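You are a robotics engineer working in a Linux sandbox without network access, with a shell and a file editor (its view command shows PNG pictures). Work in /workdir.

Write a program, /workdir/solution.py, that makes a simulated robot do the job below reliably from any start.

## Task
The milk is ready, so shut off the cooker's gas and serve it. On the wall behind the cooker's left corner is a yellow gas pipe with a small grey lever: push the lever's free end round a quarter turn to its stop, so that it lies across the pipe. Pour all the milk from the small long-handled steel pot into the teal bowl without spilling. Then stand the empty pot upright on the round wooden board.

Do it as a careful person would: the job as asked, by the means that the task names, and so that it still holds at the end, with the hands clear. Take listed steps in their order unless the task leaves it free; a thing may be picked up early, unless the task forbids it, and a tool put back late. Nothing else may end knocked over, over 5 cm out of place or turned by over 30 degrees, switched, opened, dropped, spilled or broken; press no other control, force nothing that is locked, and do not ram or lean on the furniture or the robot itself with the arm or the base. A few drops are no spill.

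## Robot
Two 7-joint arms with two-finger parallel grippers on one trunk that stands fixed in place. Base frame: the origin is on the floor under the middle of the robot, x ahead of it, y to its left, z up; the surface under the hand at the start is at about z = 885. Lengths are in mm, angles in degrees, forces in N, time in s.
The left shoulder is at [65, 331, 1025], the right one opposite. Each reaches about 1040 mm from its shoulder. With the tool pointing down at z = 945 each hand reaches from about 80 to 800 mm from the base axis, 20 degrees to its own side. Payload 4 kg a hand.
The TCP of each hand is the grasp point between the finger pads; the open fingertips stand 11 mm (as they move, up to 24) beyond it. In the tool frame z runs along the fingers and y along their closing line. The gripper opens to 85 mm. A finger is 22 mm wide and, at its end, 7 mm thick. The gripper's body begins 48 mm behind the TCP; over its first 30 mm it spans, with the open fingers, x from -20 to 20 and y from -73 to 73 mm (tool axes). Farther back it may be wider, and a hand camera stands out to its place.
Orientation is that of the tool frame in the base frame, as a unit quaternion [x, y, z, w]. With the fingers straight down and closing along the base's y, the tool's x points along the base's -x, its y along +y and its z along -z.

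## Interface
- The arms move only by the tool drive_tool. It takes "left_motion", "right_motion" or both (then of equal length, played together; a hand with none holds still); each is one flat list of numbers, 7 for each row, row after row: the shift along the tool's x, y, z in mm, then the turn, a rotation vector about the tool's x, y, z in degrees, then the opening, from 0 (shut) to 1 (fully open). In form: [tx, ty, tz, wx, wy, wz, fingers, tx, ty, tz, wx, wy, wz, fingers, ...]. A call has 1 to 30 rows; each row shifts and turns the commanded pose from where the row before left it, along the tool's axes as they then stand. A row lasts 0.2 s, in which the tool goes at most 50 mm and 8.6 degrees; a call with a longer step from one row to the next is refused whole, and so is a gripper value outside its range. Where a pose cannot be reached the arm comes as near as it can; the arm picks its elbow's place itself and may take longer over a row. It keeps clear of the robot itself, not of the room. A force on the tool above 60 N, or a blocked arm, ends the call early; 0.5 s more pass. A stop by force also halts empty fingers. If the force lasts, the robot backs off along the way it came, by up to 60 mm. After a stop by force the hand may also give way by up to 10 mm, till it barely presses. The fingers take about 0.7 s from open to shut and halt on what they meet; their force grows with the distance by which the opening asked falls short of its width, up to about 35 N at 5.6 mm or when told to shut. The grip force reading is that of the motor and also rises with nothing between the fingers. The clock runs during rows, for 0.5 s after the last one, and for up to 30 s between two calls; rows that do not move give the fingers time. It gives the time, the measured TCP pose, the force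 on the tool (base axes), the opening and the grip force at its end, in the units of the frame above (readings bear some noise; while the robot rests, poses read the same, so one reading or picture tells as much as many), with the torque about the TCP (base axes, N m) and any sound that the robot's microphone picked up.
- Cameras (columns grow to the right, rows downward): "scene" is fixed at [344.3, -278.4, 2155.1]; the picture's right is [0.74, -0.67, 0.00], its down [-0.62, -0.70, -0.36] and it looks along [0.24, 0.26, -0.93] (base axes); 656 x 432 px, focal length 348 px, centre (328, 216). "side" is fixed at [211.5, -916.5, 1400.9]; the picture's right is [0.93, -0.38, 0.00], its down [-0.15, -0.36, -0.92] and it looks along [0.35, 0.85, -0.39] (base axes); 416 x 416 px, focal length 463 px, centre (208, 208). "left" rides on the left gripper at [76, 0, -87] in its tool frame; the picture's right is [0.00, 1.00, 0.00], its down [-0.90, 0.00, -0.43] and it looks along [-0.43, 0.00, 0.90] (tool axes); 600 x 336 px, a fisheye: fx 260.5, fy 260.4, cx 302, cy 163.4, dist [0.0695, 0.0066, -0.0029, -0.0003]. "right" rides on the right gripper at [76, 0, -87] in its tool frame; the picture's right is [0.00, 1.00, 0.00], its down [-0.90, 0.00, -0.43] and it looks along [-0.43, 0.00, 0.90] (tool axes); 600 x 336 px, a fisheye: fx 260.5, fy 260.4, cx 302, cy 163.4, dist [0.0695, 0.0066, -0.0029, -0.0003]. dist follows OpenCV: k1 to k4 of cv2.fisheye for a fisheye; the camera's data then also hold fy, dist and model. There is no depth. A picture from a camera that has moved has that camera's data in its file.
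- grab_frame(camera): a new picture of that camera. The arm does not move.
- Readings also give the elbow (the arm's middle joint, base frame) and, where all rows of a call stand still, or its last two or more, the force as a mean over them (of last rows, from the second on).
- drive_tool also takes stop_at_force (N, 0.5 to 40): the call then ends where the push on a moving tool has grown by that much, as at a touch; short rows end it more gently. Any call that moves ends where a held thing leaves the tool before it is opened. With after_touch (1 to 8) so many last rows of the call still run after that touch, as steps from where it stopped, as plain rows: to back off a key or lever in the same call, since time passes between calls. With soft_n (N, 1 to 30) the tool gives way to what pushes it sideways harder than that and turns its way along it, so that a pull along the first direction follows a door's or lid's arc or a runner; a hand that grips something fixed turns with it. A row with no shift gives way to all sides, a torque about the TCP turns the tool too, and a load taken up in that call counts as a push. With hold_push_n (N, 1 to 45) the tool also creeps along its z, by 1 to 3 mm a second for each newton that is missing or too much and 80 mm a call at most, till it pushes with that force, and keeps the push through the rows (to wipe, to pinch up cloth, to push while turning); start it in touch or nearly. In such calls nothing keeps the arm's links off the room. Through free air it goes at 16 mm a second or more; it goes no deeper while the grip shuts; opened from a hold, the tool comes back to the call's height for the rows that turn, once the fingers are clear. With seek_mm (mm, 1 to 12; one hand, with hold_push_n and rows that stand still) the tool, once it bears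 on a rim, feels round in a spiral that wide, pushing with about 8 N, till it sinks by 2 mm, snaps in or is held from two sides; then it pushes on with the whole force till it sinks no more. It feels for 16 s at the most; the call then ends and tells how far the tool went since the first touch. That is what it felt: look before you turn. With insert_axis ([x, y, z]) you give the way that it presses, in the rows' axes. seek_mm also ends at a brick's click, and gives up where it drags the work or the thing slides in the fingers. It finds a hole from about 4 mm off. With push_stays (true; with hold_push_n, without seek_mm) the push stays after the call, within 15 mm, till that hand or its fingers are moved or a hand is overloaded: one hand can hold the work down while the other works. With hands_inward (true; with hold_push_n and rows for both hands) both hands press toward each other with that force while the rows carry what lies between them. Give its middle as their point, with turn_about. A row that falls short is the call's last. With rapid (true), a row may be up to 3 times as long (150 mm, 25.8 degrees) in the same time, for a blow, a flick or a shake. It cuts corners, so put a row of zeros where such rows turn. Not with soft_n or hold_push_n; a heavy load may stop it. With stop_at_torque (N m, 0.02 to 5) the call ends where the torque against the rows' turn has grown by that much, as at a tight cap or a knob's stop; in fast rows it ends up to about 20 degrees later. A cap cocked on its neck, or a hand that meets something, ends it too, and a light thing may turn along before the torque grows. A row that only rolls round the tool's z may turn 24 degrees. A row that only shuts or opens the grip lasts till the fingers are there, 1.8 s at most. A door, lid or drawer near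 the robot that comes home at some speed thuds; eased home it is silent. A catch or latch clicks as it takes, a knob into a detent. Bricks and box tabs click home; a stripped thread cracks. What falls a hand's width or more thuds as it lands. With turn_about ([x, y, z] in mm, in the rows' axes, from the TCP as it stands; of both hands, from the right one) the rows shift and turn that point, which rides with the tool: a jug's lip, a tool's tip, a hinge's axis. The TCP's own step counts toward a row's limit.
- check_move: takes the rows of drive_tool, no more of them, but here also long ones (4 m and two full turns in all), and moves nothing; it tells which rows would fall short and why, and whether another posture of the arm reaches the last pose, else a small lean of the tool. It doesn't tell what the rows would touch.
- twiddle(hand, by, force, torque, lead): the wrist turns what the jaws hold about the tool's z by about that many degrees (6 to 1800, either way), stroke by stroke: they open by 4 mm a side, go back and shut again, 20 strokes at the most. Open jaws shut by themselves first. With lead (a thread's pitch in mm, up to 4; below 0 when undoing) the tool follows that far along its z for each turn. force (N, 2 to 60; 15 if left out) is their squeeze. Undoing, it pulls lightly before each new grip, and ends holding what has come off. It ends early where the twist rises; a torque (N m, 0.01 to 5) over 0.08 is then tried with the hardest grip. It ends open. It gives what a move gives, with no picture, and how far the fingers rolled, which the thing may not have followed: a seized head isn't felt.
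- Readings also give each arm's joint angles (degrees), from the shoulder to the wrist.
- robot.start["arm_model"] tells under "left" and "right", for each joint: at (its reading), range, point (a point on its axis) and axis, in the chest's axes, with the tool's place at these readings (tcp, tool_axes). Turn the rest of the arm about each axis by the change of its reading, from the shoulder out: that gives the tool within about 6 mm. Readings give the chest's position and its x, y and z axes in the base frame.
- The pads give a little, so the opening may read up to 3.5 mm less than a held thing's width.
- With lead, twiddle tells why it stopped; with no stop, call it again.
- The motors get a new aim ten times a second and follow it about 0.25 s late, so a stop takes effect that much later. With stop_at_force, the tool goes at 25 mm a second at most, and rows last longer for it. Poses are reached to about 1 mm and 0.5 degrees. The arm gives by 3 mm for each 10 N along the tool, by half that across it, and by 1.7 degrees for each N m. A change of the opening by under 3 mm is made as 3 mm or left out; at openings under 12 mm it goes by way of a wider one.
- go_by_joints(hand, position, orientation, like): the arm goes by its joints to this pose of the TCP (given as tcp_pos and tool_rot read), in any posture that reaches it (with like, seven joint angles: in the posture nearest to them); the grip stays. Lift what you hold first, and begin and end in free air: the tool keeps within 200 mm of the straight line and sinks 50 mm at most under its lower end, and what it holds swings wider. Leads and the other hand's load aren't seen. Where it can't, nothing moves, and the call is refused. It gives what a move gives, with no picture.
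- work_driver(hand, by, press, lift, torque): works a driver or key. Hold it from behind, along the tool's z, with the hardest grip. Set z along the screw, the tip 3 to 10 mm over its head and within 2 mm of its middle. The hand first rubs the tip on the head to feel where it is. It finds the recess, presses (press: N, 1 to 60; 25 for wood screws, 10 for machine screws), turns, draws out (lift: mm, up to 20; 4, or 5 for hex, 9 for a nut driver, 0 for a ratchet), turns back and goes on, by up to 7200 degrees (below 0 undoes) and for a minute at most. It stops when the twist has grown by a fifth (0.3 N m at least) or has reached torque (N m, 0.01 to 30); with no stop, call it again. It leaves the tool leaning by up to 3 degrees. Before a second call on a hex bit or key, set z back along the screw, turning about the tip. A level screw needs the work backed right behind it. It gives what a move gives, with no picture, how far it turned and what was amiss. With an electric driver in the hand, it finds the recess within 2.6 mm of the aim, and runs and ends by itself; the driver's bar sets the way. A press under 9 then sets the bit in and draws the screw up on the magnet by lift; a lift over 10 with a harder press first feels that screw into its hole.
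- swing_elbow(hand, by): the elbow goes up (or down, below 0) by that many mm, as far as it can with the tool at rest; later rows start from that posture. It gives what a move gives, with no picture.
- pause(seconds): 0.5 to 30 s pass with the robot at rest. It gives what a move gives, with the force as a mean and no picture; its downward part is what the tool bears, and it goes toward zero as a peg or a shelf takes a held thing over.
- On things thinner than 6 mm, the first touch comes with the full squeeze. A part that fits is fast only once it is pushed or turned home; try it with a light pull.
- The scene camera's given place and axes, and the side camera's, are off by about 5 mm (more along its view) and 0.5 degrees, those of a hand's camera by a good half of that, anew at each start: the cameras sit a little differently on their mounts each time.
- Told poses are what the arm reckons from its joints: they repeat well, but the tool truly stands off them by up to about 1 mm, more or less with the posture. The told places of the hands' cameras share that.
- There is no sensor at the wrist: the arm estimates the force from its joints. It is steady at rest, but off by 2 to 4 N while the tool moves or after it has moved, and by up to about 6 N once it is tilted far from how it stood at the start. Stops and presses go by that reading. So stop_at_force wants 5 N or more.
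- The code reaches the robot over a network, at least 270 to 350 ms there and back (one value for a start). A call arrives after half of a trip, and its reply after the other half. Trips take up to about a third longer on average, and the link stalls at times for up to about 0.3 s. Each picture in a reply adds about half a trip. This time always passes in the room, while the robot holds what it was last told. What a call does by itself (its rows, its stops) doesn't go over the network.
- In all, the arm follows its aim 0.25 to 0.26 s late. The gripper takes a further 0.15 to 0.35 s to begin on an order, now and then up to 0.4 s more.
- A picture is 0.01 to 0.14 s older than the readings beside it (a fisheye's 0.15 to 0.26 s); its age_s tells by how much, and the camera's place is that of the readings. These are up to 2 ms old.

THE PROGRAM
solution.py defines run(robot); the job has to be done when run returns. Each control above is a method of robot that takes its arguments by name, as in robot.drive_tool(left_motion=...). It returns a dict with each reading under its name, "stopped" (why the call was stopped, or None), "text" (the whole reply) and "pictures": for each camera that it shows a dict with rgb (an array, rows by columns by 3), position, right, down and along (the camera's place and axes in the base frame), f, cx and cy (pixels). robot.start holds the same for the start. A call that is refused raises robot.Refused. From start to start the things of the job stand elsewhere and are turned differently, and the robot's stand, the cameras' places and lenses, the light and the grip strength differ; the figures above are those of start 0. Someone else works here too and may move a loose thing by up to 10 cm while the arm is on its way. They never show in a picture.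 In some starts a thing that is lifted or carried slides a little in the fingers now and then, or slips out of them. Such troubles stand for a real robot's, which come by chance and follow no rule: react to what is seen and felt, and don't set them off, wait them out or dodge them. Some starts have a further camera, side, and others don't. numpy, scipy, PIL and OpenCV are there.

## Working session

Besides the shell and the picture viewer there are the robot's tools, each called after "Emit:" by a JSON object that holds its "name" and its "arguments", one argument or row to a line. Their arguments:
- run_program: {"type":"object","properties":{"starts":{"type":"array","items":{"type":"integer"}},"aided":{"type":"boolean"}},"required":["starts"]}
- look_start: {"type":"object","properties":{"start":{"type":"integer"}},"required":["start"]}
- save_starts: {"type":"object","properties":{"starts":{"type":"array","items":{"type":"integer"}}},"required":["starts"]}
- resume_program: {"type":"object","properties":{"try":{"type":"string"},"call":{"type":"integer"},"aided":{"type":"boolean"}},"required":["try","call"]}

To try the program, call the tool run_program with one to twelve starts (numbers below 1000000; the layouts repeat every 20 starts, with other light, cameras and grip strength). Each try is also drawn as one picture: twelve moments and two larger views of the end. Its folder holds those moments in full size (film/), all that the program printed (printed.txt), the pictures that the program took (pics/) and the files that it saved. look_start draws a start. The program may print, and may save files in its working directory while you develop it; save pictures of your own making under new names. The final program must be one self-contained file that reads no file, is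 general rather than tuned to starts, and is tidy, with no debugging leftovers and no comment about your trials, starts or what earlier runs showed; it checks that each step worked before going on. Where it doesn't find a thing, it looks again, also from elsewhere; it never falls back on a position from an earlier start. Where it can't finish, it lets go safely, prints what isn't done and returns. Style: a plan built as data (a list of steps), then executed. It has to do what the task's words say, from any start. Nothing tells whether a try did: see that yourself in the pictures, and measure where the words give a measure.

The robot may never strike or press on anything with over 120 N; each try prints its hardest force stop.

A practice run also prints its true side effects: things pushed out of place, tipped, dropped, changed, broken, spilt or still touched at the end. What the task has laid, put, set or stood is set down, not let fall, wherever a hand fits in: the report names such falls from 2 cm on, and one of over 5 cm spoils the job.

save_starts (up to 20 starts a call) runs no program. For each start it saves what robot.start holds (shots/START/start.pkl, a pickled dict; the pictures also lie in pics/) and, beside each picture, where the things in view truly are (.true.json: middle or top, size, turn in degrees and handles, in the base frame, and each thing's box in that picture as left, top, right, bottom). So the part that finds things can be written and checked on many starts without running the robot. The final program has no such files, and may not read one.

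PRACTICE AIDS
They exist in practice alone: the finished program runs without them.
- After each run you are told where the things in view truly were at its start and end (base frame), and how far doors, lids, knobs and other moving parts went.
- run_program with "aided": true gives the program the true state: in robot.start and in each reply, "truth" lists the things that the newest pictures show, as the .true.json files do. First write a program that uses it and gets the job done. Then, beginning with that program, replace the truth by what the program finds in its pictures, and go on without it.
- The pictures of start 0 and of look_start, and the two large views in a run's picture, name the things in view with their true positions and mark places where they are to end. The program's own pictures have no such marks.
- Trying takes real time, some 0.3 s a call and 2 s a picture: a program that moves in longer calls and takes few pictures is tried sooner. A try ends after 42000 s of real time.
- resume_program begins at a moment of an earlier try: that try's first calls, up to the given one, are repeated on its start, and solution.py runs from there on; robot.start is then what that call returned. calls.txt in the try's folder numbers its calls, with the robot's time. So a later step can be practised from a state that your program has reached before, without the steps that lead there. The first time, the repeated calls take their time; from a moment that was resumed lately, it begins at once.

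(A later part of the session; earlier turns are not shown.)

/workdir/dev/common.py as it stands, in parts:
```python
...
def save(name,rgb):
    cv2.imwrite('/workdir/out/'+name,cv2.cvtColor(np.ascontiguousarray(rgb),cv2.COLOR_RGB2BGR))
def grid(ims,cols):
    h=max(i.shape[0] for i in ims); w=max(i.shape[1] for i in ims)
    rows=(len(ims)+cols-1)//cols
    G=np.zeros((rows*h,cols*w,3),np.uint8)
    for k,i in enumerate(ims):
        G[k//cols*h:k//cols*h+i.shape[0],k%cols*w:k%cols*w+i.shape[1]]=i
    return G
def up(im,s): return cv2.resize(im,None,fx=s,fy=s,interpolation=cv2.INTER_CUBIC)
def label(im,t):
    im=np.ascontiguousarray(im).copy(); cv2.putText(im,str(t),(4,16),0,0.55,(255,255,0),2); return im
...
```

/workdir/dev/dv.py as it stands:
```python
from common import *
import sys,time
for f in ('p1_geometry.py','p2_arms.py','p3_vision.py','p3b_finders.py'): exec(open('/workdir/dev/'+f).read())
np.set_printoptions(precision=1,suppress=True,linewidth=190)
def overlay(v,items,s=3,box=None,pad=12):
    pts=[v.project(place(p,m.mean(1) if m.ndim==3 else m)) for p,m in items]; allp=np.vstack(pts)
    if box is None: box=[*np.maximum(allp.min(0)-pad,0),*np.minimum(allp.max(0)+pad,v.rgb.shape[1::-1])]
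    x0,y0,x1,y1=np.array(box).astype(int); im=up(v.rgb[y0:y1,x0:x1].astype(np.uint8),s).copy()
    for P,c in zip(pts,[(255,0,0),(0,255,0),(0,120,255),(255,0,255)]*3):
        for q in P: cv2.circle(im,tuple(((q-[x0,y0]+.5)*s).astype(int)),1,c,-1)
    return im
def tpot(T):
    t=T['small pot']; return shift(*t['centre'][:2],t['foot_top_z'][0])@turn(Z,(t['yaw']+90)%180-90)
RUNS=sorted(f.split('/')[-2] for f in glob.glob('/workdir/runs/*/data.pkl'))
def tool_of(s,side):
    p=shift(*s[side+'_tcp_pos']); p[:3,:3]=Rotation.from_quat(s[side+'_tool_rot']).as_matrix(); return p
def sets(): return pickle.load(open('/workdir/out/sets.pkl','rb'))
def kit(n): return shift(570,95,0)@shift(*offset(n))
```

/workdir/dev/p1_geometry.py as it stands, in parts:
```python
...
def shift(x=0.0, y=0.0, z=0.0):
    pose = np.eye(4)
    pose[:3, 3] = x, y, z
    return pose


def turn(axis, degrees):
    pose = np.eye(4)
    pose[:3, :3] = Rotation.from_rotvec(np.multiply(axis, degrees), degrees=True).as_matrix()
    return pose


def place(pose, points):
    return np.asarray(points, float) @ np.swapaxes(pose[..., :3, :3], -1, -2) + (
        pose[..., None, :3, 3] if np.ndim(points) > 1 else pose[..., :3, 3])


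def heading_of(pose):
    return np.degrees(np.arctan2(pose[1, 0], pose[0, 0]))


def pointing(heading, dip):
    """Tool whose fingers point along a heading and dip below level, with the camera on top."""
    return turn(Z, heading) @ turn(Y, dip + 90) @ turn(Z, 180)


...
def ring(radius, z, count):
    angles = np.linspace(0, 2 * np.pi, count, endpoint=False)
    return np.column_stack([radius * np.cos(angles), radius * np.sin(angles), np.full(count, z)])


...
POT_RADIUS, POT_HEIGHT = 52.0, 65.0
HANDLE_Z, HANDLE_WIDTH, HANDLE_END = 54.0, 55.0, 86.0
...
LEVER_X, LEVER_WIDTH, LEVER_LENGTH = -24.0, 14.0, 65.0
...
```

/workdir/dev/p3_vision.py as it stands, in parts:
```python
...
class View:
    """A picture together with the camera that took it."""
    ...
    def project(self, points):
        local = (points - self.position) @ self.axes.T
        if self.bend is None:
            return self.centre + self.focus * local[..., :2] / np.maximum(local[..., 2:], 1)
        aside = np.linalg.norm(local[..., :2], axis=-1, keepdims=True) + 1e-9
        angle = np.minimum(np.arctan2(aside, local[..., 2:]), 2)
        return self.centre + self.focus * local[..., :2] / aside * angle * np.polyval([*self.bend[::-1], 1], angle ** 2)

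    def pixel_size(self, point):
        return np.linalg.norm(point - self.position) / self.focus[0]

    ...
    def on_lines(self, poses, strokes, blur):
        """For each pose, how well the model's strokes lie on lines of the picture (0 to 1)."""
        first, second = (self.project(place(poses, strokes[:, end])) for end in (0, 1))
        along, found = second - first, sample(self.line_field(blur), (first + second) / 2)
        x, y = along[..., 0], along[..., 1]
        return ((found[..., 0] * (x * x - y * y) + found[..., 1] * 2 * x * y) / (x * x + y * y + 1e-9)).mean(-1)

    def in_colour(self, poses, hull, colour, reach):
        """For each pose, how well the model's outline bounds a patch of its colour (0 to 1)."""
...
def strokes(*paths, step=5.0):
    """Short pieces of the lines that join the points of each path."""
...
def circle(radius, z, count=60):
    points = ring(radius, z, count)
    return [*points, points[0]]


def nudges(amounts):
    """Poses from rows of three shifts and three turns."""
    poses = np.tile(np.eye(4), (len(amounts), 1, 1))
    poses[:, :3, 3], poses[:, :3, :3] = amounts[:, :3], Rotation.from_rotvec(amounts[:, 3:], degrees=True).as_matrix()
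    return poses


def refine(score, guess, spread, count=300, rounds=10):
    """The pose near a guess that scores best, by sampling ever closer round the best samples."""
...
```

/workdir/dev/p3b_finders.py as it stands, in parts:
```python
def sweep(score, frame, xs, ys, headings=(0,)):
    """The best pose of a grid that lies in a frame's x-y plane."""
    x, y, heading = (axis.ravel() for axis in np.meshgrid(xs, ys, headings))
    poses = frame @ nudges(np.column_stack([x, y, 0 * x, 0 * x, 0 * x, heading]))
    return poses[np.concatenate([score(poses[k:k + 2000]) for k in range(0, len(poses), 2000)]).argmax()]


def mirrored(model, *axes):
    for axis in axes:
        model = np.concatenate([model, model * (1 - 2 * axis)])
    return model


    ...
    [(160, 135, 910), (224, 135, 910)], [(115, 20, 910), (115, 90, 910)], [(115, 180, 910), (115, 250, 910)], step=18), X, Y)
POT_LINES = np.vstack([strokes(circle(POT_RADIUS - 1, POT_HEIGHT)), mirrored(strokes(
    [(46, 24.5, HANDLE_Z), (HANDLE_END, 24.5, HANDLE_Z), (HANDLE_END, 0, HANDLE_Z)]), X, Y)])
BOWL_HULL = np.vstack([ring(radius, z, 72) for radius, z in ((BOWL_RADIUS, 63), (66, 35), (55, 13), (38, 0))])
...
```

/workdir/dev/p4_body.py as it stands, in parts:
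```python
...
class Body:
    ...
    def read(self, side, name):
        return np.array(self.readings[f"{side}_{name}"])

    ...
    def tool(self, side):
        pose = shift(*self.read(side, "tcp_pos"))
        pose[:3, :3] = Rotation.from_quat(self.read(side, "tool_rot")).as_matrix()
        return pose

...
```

View /workdir/out/a.png

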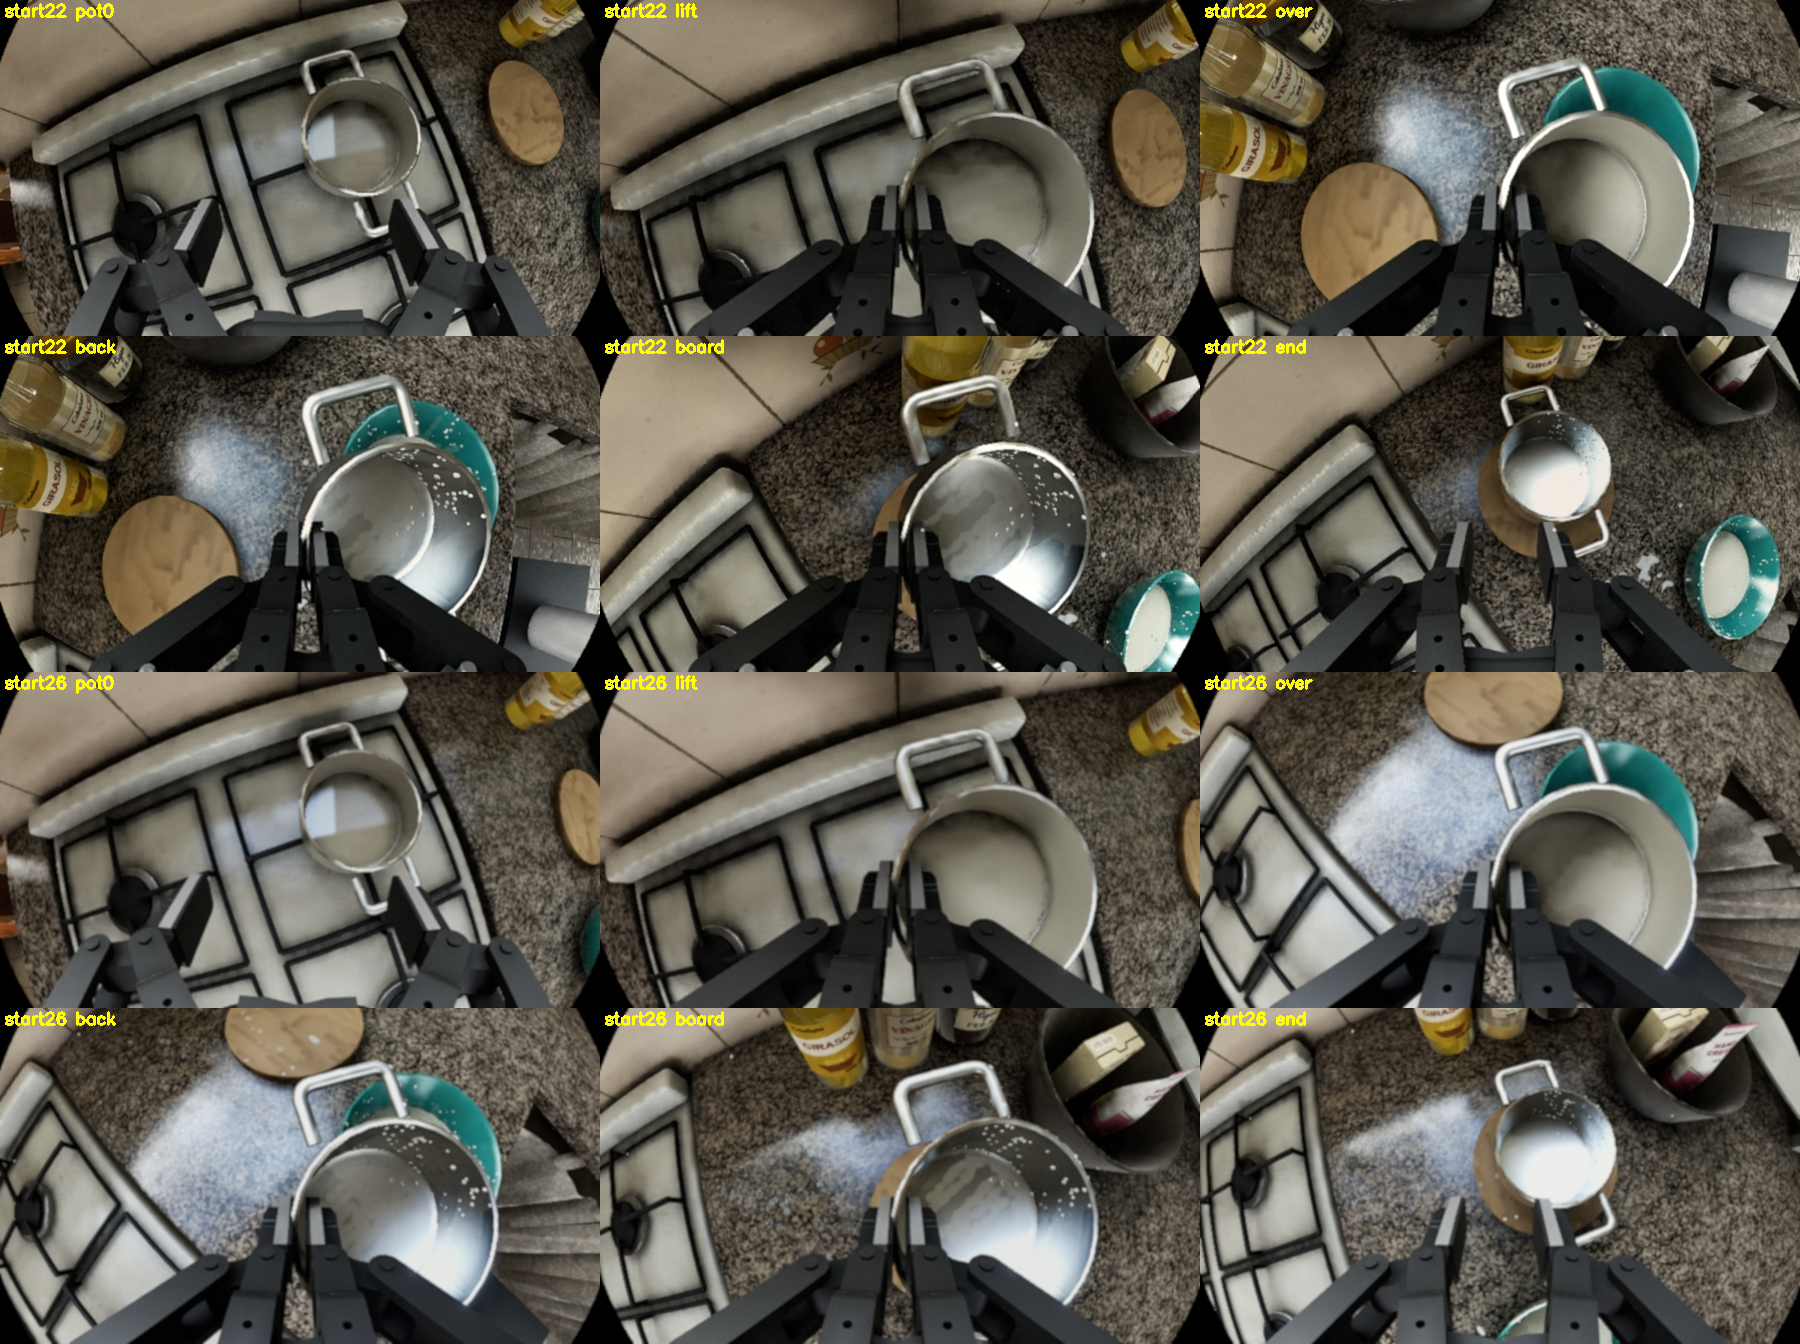

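```bash
cd /workdir/dev; cat > t_b.py <<'E'
from dv import *
S=sets(); ims=[]
for r in ('009_start22','009_start26','009_start13'):
    for d in S[r]:
        if d['cam']=='left':
            v=View(d['pic'],shift(*d['corr'])); c=v.project(np.array(d['truth']['cooker gas valve']['pivot'])+[-20,0,10]).astype(int)
            im=cv2.getRectSubPix(d['pic']['rgb'],(200,240),(float(c[0]),float(c[1])))
            ims.append(label(up(im,2),r[4:]+' '+d['tag']))
save('a.png',grid(ims,4))
E
python3 t_b.py
```

```text
(no output)
```

View /workdir/out/a.png

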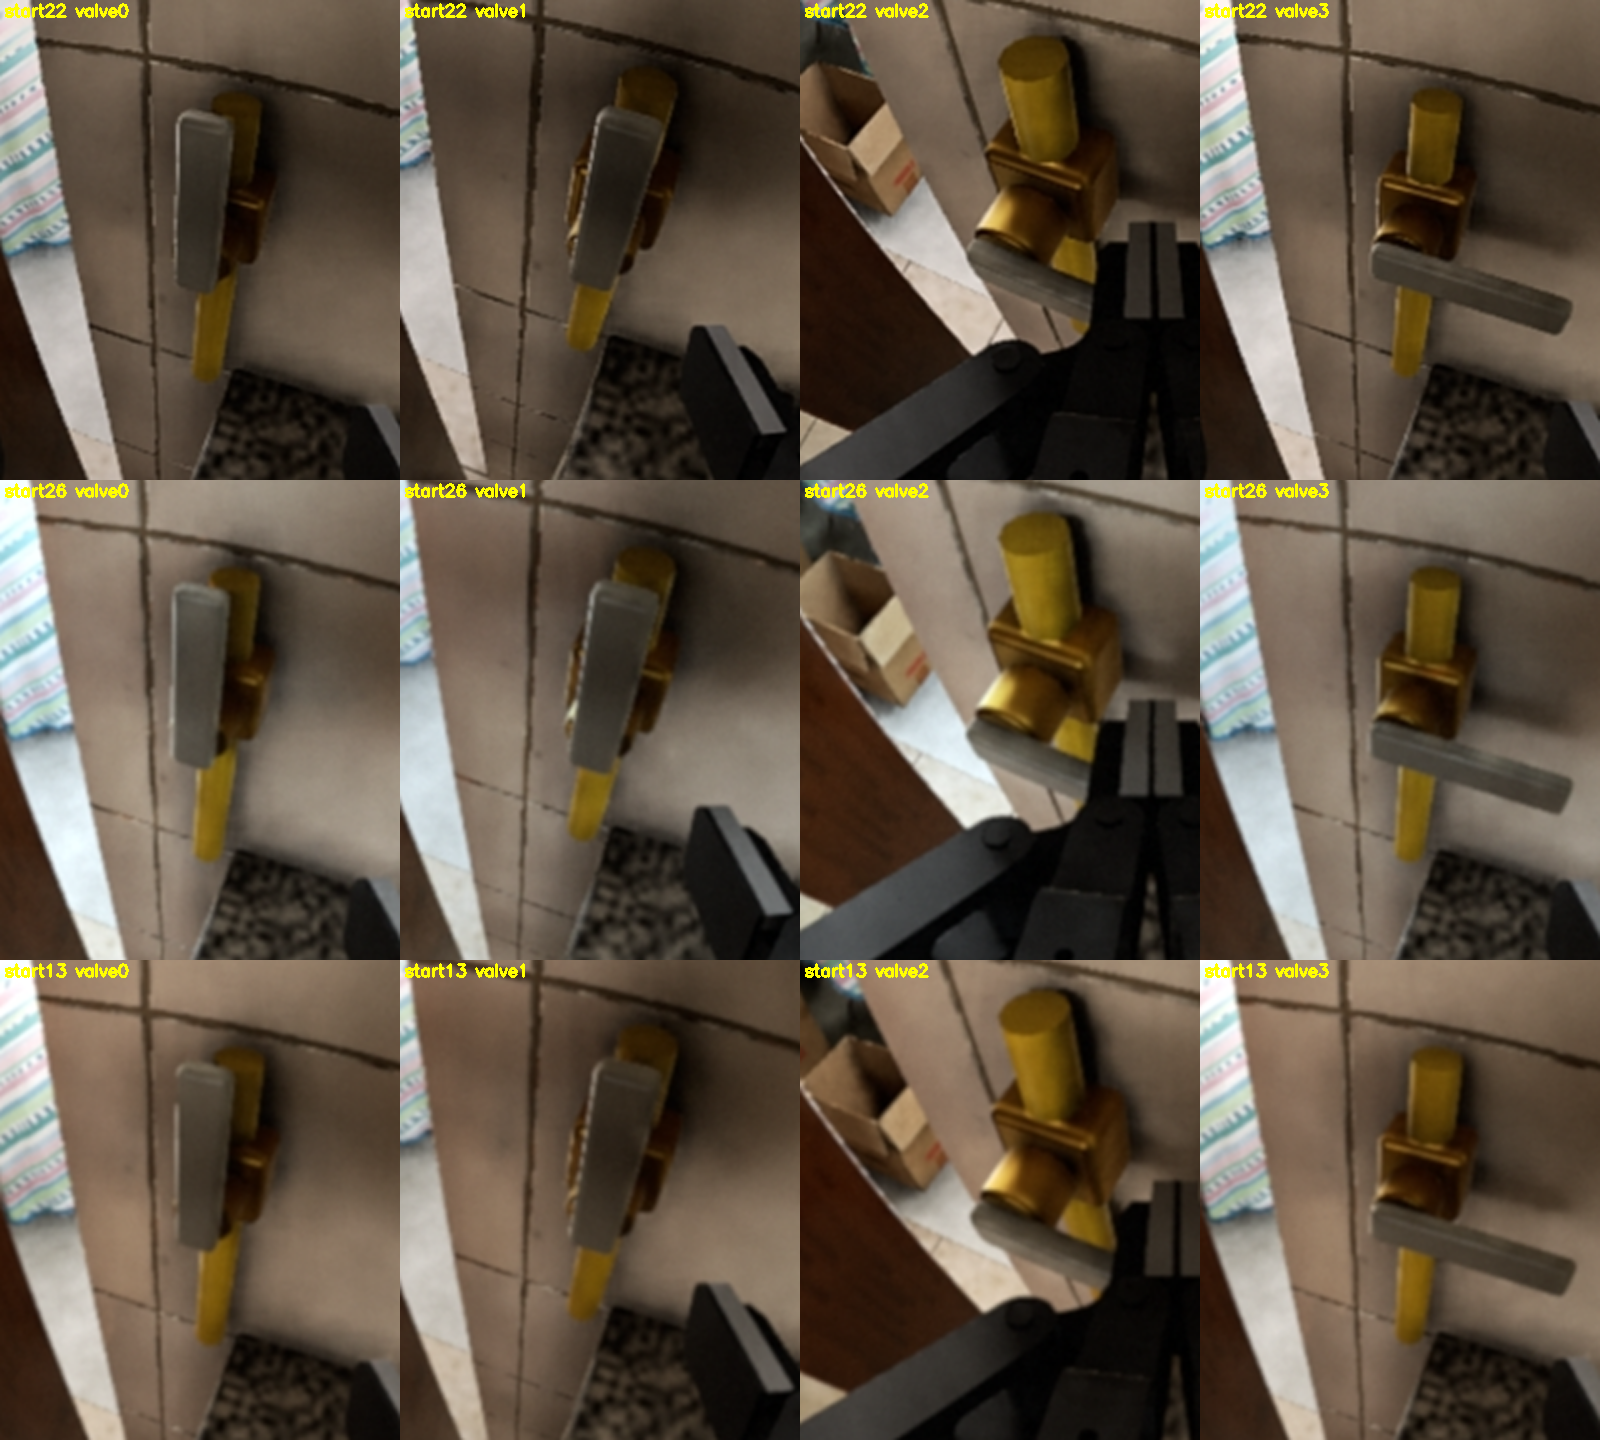

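```bash
cd /workdir/dev; cat >> p3b_finders.py <<'E'


PIPE_HULL = np.vstack([ring(8, z, 36) + (11, 0, 0) for z in (-128, 51)])
LEVER_LINES = mirrored(strokes(*[[(x, 0, LEVER_LENGTH), (x, 7, LEVER_LENGTH), (x, 7, -6), (x, 0, -6)] for x in (-27, -20.5)], step=3), Y)


def yellow(rgb):
    red, green, blue = np.moveaxis(rgb, -1, 0)
    return np.clip(((green - blue) / (red + 15) - 0.25) / 0.2, 0, 1)


def lever_angle(views, valve):
    angles = np.arange(-10.0, 101.0, 0.5)
    poses = valve @ nudges(np.outer(angles, [0, 0, 0, 1, 0, 0]))
    scores = np.mean([view.on_lines(poses, LEVER_LINES, 1.5) for view in views], 0)
    return angles[scores.argmax()], scores.max()


def find_valve(views, near):
    def pipe(poses, reach):
        return np.mean([view.in_colour(poses, PIPE_HULL, yellow, reach) for view in views], 0)

    near, _ = refine(lambda poses: pipe(poses, 5), near, [8, 15, 15, 0, 0, 0], 150, 6)
    angle, _ = lever_angle(views, near)
    lever = place(turn(X, angle), LEVER_LINES)
    return refine(lambda poses: pipe(poses, 1.5) + np.mean([view.on_lines(poses, lever, 1.5) for view in views], 0),
                  near, [2, 1.5, 2, 0, 0, 0], 150, 6)


def find_pot(view, near, reach):
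    """The pot where it stands within reach of a place, at that place's height."""
    size = view.pixel_size(near[:3, 3])
    span = np.arange(-reach, reach + 1, 8)
    near = sweep(lambda poses: view.on_lines(poses, POT_LINES[::2], max(1.2, 4 / size)), near, span, span, np.arange(-90, 90, 10))
    near, _ = refine(lambda poses: view.on_lines(poses, POT_LINES, max(1.2, 2.5 / size)), near, [3, 3, 0, 0, 0, 4], 150, 6)
    return refine(lambda poses: view.on_lines(poses, POT_LINES, 1.5), near, [1, 1, 0, 0, 0, 1.5], 150, 5)


def find_hold(view, tool, hold):
    """How the pot lies in the fingers, as the tool's pose in the pot's frame."""
    lines = place(np.linalg.inv(hold), POT_LINES)
    near, _ = refine(lambda poses: view.on_lines(poses, lines, 6), tool, [3, 2, 3, 4, 8, 5], 300, 8)
    near, score = refine(lambda poses: view.on_lines(poses, lines, 2.5), near, [1, 1, 1, 1.5, 1.5, 1.5], 200, 8)
    return hold @ np.linalg.inv(near) @ tool, score
E
cat > t_f2.py <<'E'
from dv import *
S=sets(); rng=np.random.default_rng(1)
for r,D in S.items():
    L={d['tag']:View(d['pic'],shift(*d['corr'])) for d in D if d['cam']=='left'}
    if not L: continue
    tv=shift(*D[0]['truth']['cooker gas valve']['pivot']); t0=time.time()
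    v,sc=find_valve([L['valve0'],L['valve1']],tv@shift(*rng.normal(size=3)*[6,10,6]))
    v1,sc1=find_valve([L['valve0']],tv@shift(*rng.normal(size=3)*[6,10,6]))
    print(r,(v-tv)[:3,3],round(sc,2),(v1-tv)[:3,3],round(sc1,2),np.round(lever_angle([L['valve0'],L['valve1']],v),2).tolist(),[np.round(lever_angle([L[k]],v),2).tolist() for k in ('valve3',) if k in L],[d['truth']['cooker gas valve']['now'] for d in D if d['tag']=='valve3'][:1],round(time.time()-t0,1))
print('pot standing')
for r,D in S.items():
    o=''
    for d in D:
        if d['cam']=='right' and d['tag'] in ('pot0','pot50','end'):
            tp=tpot(d['truth']); t0=time.time()
            p,sc=find_pot(View(d['pic'],shift(*d['corr'])),shift(*tp[:3,3]+[*rng.uniform(-50,50,2),0]),120)
            o+=f" | {d['tag']} {(p-tp)[:2,3]} {(heading_of(p)-heading_of(tp)+90)%180-90:.1f} s{sc:.2f}"
    print(r,o,round(time.time()-t0,1))
E
python3 t_f2.py
```

```text
008_start0 [ 0.1 -0.2 -0.3] 1.02 [ 0.8 -0.1 -0.6] 1.03 [1.0, 0.41] [[90.0, 0.36]] [-0.0] 0.3
008_start13 [ 0.6 -1.  -0.2] 1.07 [ 1.1 -0.7 -0.6] 1.1 [0.0, 0.4] [] [] 0.3
008_start16 [-0.6 -0.6  0.2] 1.1 [-0.8 -0.7  0. ] 1.09 [0.0, 0.44] [[88.5, 0.3]] [-0.0] 0.3
009_start13 [ 0.6 -1.1 -0.2] 1.07 [ 0.7 -0.9 -0.3] 1.08 [0.0, 0.39] [[90.5, 0.36]] [-0.0] 0.3
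009_start21 [-0.7 -0.3  0. ] 1.05 [-1.3 -0.8  0.4] 1.06 [0.0, 0.42] [[89.5, 0.33]] [-0.0] 0.3
009_start22 [-0.6 -0.7 -0.2] 1.09 [-1.9 -1.   0. ] 1.15 [0.0, 0.47] [[89.0, 0.31]] [-0.0] 0.3
009_start24 [0.5 0.  0.4] 1.13 [1.  0.3 0.3] 1.13 [0.5, 0.43] [[89.5, 0.34]] [-0.0] 0.3
009_start25 [-0.1  0.2  0.2] 1.1 [-0.4  0.1  0.3] 1.09 [0.0, 0.44] [[89.0, 0.32]] [-0.0] 0.3
009_start26 [-0.4  0.   0.3] 1.11 [0.3 0.5 0. ] 1.16 [0.5, 0.43] [[89.0, 0.31]] [0.0] 0.3
009_start27 [-0.3  2.   0.3] 1.01 [-0.2  1.9  0.1] 1.04 [0.5, 0.38] [[89.0, 0.35]] [-0.0] 0.3
pot standing
008_start0  | pot0 [-0.2  1.4] -1.3 s0.52 | pot50 [0.2 0.6] -1.5 s0.46 | end [0.3 0.5] -1.3 s0.60 0.6
008_start13  0.6
008_start16  | pot0 [-1.2 -0. ] -1.6 s0.49 | pot50 [-0.3 -1.6] -0.7 s0.45 | end [-0.6  0.2] 2.2 s0.64 0.6
009_start13  | pot0 [-0.2 -1.3] -1.4 s0.52 | pot50 [ 0.4 -2.3] -0.9 s0.44 | end [-0.6 -1.1] 2.1 s0.57 0.6
009_start21  | pot0 [-0.1 -2.5] -1.4 s0.48 | pot50 [-0.5 -2. ] -2.3 s0.40 | end [-2.3 -1.9] 0.7 s0.56 0.5
009_start22  | pot0 [ 0.7 -1. ] -1.8 s0.50 | pot50 [ 1.2 -1.7] -1.4 s0.46 | end [ 1.4 -0.9] 2.4 s0.63 0.6
009_start23  0.6
009_start24  | pot0 [ 1.5 -0.3] -2.2 s0.56 | pot50 [ 1.6 -0.9] -1.8 s0.49 | end [ 0.3 -2.6] 0.2 s0.65 0.6
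009_start25  | pot0 [ 0.3 -0.6] -2.2 s0.51 | pot50 [-0.1 -1.3] -1.4 s0.47 | end [-0.5 -1.2] -1.5 s0.61 0.5
009_start26  | pot0 [-0.6 -1.2] -2.1 s0.48 | pot50 [ 0.7 -0.6] -1.9 s0.43 | end [-0.8 -0.8] 2.1 s0.57 0.7
009_start27  | pot0 [-1.3 -0.6] -1.8 s0.51 | pot50 [ 0.  -1.6] -1.2 s0.48 | end [0.5 0.2] 2.3 s0.63 0.6
```

```bash
cd /workdir/dev; python3 - <<'E'
s=open('p3b_finders.py').read()
s=s.replace('''POT_LINES = np.vstack([strokes(circle(POT_RADIUS - 1, POT_HEIGHT)), mirrored(strokes(
    [(46, 24.5, HANDLE_Z), (HANDLE_END, 24.5, HANDLE_Z), (HANDLE_END, 0, HANDLE_Z)]), X, Y)])''','''POT_LINES = np.vstack([strokes(circle(POT_RADIUS - 1, POT_HEIGHT, 90)), mirrored(strokes(
    *[[(48, 24.5 + edge, HANDLE_Z), (85.5 + edge, 24.5 + edge, HANDLE_Z), (85.5 + edge, 0, HANDLE_Z)] for edge in (-3, 3)], step=6), X, Y)])''')
open('p3b_finders.py','w').write(s)
E
cat > t_f3.py <<'E'
from dv import *
S=sets(); rng=np.random.default_rng(1)
def rim_hold(side, dip): return turn(Z, side * 20) @ shift(-6, -side * 50, 62) @ pointing(0, dip)
ims=[]
for r,D in S.items():
    hold=rim_hold(-1,55); o=''
    for d in D:
        if d['cam']=='right' and d['tag'] in ('shut','lift','over','back','board','low'):
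            v=View(d['pic'],shift(*d['corr'])); tool=d['tool']['right']; t=d['truth']['small pot']
            hold,sc=find_hold(v,tool,hold); p=tool@np.linalg.inv(hold)
            e=place(p,np.array([0,0,32.5]))-t['centre']
            o+=f"\n   {d['tag']} {e} tilt {np.degrees(np.arccos(p[2,2])):.1f}/{t['tilt']} yaw {(heading_of(p)-t['yaw']+90)%180-90:.1f} s{sc:.2f} tcp {hold[:3,3]} w{d['width']}"
            if d['tag']=='board': ims.append(overlay(v,[(p,POT_LINES)],2,box=(270,10,530,310)))
    if r[4:] in ('start16','start22','start24','start26'): print(r,o)
save('a.png',grid(ims[1:7],3))
E
python3 t_f3.py; python3 t_f2.py | tail -11
```

```text
008_start16 
   shut [-1.3 -2.6 -3.5] tilt 7.2/0 yaw -2.4 s0.34 tcp [ 8.1 44.9 75.2] w6.0
   lift [-1.5 -3.3 -4.5] tilt 3.0/2 yaw 0.8 s0.34 tcp [ 9.6 50.1 72.2] w6.0
   over [-3.1 -2.9 -4.8] tilt 4.8/8 yaw -1.5 s0.37 tcp [ 5.7 49.5 78.4] w5.3
   back [-2.3 -2.7 -5. ] tilt 9.4/10 yaw -1.5 s0.36 tcp [ 6.4 46.5 81.6] w4.8
   board [-1.5 -3.5 -6.7] tilt 13.3/15 yaw -0.5 s0.37 tcp [ 7.9 48.1 82.7] w3.7
   low [-1.1 -0.7 -3.7] tilt 12.0/15 yaw -1.0 s0.37 tcp [ 7.9 48.7 77.1] w3.7
009_start22 
   shut [-0.6 -1.3 -1.1] tilt 1.0/0 yaw 0.5 s0.34 tcp [11.6 47.5 63.9] w6.5
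   lift [-0.2 -4.3 -3.9] tilt 3.2/2 yaw 0.3 s0.34 tcp [11.7 48.1 70.5] w6.5
   over [-1.7 -1.  -2.3] tilt 3.1/2 yaw 0.1 s0.36 tcp [ 9.3 47.  68.3] w6.5
   back [-5.2 -3.2 -6.3] tilt 13.3/16 yaw -1.2 s0.35 tcp [ 8.2 51.2 80. ] w4.3
   board [-0.1 -4.2 -6.2] tilt 15.1/17 yaw 1.4 s0.34 tcp [10.4 48.4 78.6] w4.3
   low [ 0.1 -4.9 -6.8] tilt 14.4/16 yaw 1.5 s0.34 tcp [10.3 48.6 79.8] w4.3
009_start24 
   shut [ 0.5 -3.4 -4.3] tilt 7.4/0 yaw -0.2 s0.35 tcp [ 9.8 45.4 73.6] w6.4
   lift [ 0.3 -5.4 -4.8] tilt 3.2/2 yaw 1.4 s0.34 tcp [ 9.7 49.5 72.3] w6.4
   over [-2.7 -3.1 -4.4] tilt 2.9/2 yaw -1.6 s0.36 tcp [ 5.9 48.8 70.1] w6.4
   back [-4.  -4.2 -6. ] tilt 14.0/10 yaw -1.9 s0.32 tcp [ 7.6 45.3 83.2] w5.2
   board [-1.4 -2.  -3.2] tilt 13.0/10 yaw -1.3 s0.36 tcp [10.6 44.9 76.7] w5.2
   low [-1.5 -2.8 -5.2] tilt 11.0/10 yaw -0.4 s0.36 tcp [11.  46.5 75.7] w5.2
009_start26 
   shut [-0.8 -2.  -1.9] tilt 3.1/0 yaw -0.4 s0.34 tcp [ 9.6 46.5 66.7] w6.5
   lift [ 0.1 -5.2 -5.9] tilt 6.0/3 yaw -0.4 s0.33 tcp [10.7 46.8 74.7] w6.5
   over [-1.7 -0.5 -0.8] tilt 1.2/2 yaw 0.7 s0.37 tcp [11.1 47.  66.1] w6.5
   back [-1.6  1.8 -0.6] tilt 1.9/3 yaw 0.2 s0.37 tcp [12.3 46.9 63.7] w5.9
   board [-0.8 -1.5 -1.6] tilt 2.8/3 yaw -0.4 s0.37 tcp [11.1 47.2 67.2] w5.9
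   low [-0.6 -2.1 -2.1] tilt 2.9/3 yaw -1.0 s0.37 tcp [10.1 46.7 68.3] w5.9
008_start0  | pot0 [-1.2  1.6] 0.1 s0.46 | pot50 [0.1 0.8] 0.4 s0.40 | end [0.5 0.8] 0.5 s0.53 0.6
008_start13  0.6
008_start16  | pot0 [-1.6  0.4] -0.1 s0.44 | pot50 [-0.7 -1. ] 0.5 s0.38 | end [-0.9  0.3] 0.0 s0.57 0.6
009_start13  | pot0 [-0.7 -0.9] 0.4 s0.44 | pot50 [ 0.7 -2.6] 27.7 s0.33 | end [-0.9 -0.5] -0.1 s0.51 0.6
009_start21  | pot0 [-1.6 -1.8] -0.3 s0.44 | pot50 [-2.6 -2.1] 0.1 s0.34 | end [-2.5 -0.7] -0.2 s0.51 0.6
009_start22  | pot0 [ 0.2 -0.5] -0.2 s0.47 | pot50 [ 0.6 -1.1] 0.3 s0.40 | end [ 1.  -0.6] -0.5 s0.58 0.5
009_start23  0.5
009_start24  | pot0 [ 0.5 -0.2] -0.4 s0.49 | pot50 [-0.  -0.9] 0.1 s0.42 | end [ 0.1 -1.3] -0.8 s0.58 0.6
009_start25  | pot0 [-0.3 -1. ] 0.5 s0.47 | pot50 [-0.4 -1.1] 0.7 s0.42 | end [-0.9 -1.1] 0.4 s0.56 0.6
009_start26  | pot0 [-1.3 -1.1] -0.4 s0.45 | pot50 [-0.7 -0.3] -0.0 s0.37 | end [-1.2 -0.6] -0.3 s0.53 0.6
009_start27  | pot0 [-2.1 -0.3] -0.1 s0.47 | pot50 [-1.5 -0.7] 0.0 s0.41 | end [0.4 0.4] 0.3 s0.56 0.6
```

View /workdir/out/a.png

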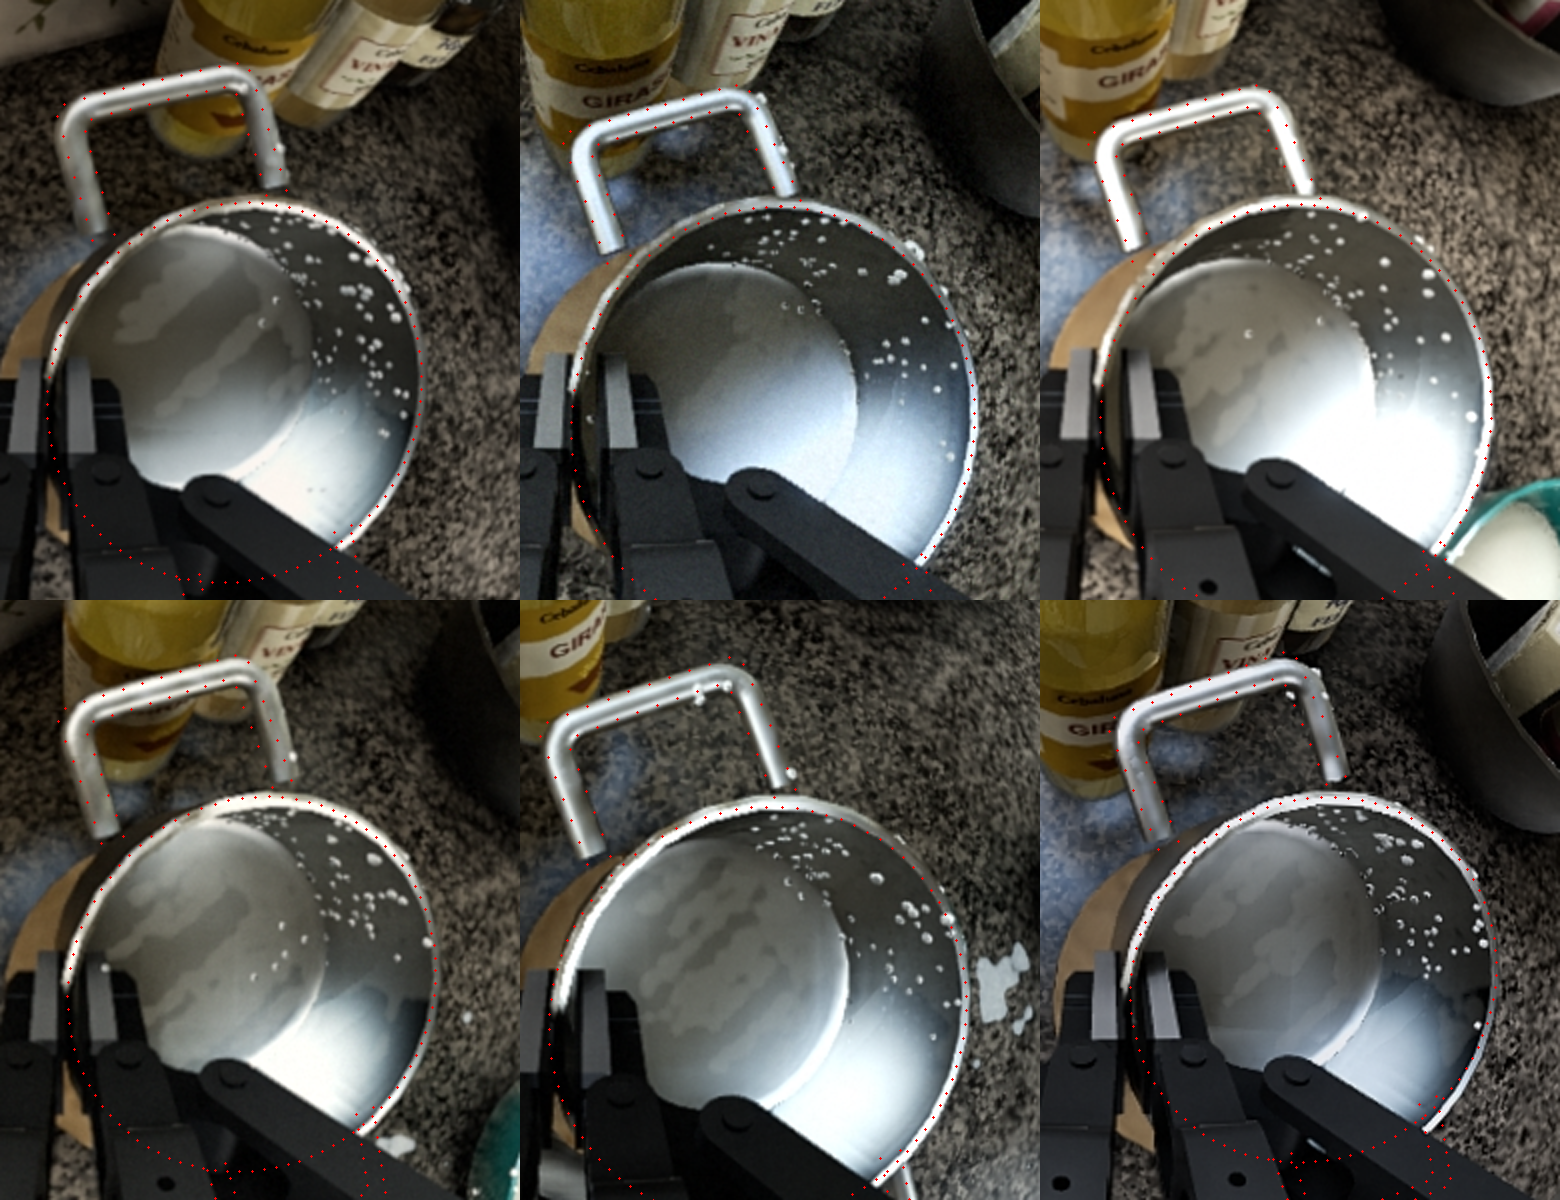

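```bash
cd /workdir/dev; cat > t_f4.py <<'E'
from dv import *
S=sets()
V=[(View(d['pic'],shift(*d['corr'])),tpot(d['truth']),d['tag'],r) for r,D in S.items() for d in D if d['cam']=='right' and d['tag'] in ('pot110','pot50','shut','end')]
# pose-refine each first
V=[(v,refine(lambda P:v.on_lines(P,POT_LINES,1.5),p,[1,1,0,0,0,.5],150,5)[0],t,r) for v,p,t,r in V]
def prof(f,xs,tags=None): 
    s=np.array([np.mean([v.on_lines(p[None],f(x),0.8)[0] for v,p,t,r in V if tags is None or t in tags]) for x in xs]); print('  '+' '.join(f'{x:g}:{100*a:.0f}' for x,a in zip(xs,s)))
print('rim r'); prof(lambda x:strokes(circle(x,65,90)),np.arange(47,55,.5))
print('rim z'); prof(lambda x:strokes(circle(51,x,90)),np.arange(61,69,1))
print('handle y'); prof(lambda x:mirrored(strokes([(52,x,54),(80,x,54)]),X,Y),np.arange(18,31,1))
print('handle x'); prof(lambda x:mirrored(strokes([(x,0,54),(x,19,54)]),X,Y),np.arange(78,93,1))
print('bottom z (empty)'); prof(lambda x:strokes(circle(50,x,90)),np.arange(-4,12,1),('end',))
ims=[]
for v,p,t,r in V:
    if t in('shut',):
        zs=np.arange(-2,40,1.); s=np.array([v.on_lines(p[None],strokes(circle(50,x,90)),1.0)[0] for x in zs]); print(r,t,zs[s.argmax()],s.max().round(2),np.median(s).round(2))
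        ims.append(up(v.rgb[40:300,280:520].astype(np.uint8),1.5))
    if t in('pot110',):
        zs=np.arange(-2,40,1.); s=np.array([v.on_lines(p[None],strokes(circle(50,x,90)),1.0)[0] for x in zs]); print(r,t,zs[s.argmax()],s.max().round(2),np.median(s).round(2))
save('a.png',grid(ims[:8],4))
E
python3 t_f4.py
```

```text
rim r
  47:25 47.5:31 48:37 48.5:43 49:47 49.5:50 50:53 50.5:55 51:56 51.5:53 52:49 52.5:44 53:37 53.5:29 54:21 54.5:15
rim z
  61:49 62:51 63:53 64:54 65:56 66:54 67:52 68:48
handle y
  18:-5 19:11 20:30 21:49 22:58 23:53 24:40 25:31 26:40 27:49 28:49 29:37 30:18
handle x
  78:46 79:53 80:54 81:52 82:51 83:50 84:52 85:56 86:57 87:55 88:49 89:40 90:25 91:16 92:13
bottom z (empty)
  -4:35 -3:35 -2:35 -1:34 0:34 1:33 2:33 3:32 4:32 5:31 6:31 7:30 8:29 9:27 10:26 11:24
008_start0 pot110 -2.0 0.48 0.4
008_start0 shut 24.0 0.41 0.27
008_start16 pot110 -2.0 0.45 0.39
008_start16 shut 24.0 0.47 0.33
009_start13 pot110 16.0 0.42 0.35
009_start13 shut 16.0 0.46 0.28
009_start21 pot110 2.0 0.46 0.38
009_start21 shut 21.0 0.49 0.33
009_start22 pot110 18.0 0.37 0.28
009_start22 shut 20.0 0.4 0.32
009_start24 pot110 24.0 0.45 0.41
009_start24 shut 24.0 0.43 0.29
009_start25 pot110 -2.0 0.4 0.32
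009_start25 shut 22.0 0.38 0.23
009_start26 pot110 -2.0 0.4 0.35
009_start26 shut 23.0 0.41 0.3
009_start27 pot110 21.0 0.41 0.37
009_start27 shut 20.0 0.44 0.3
```

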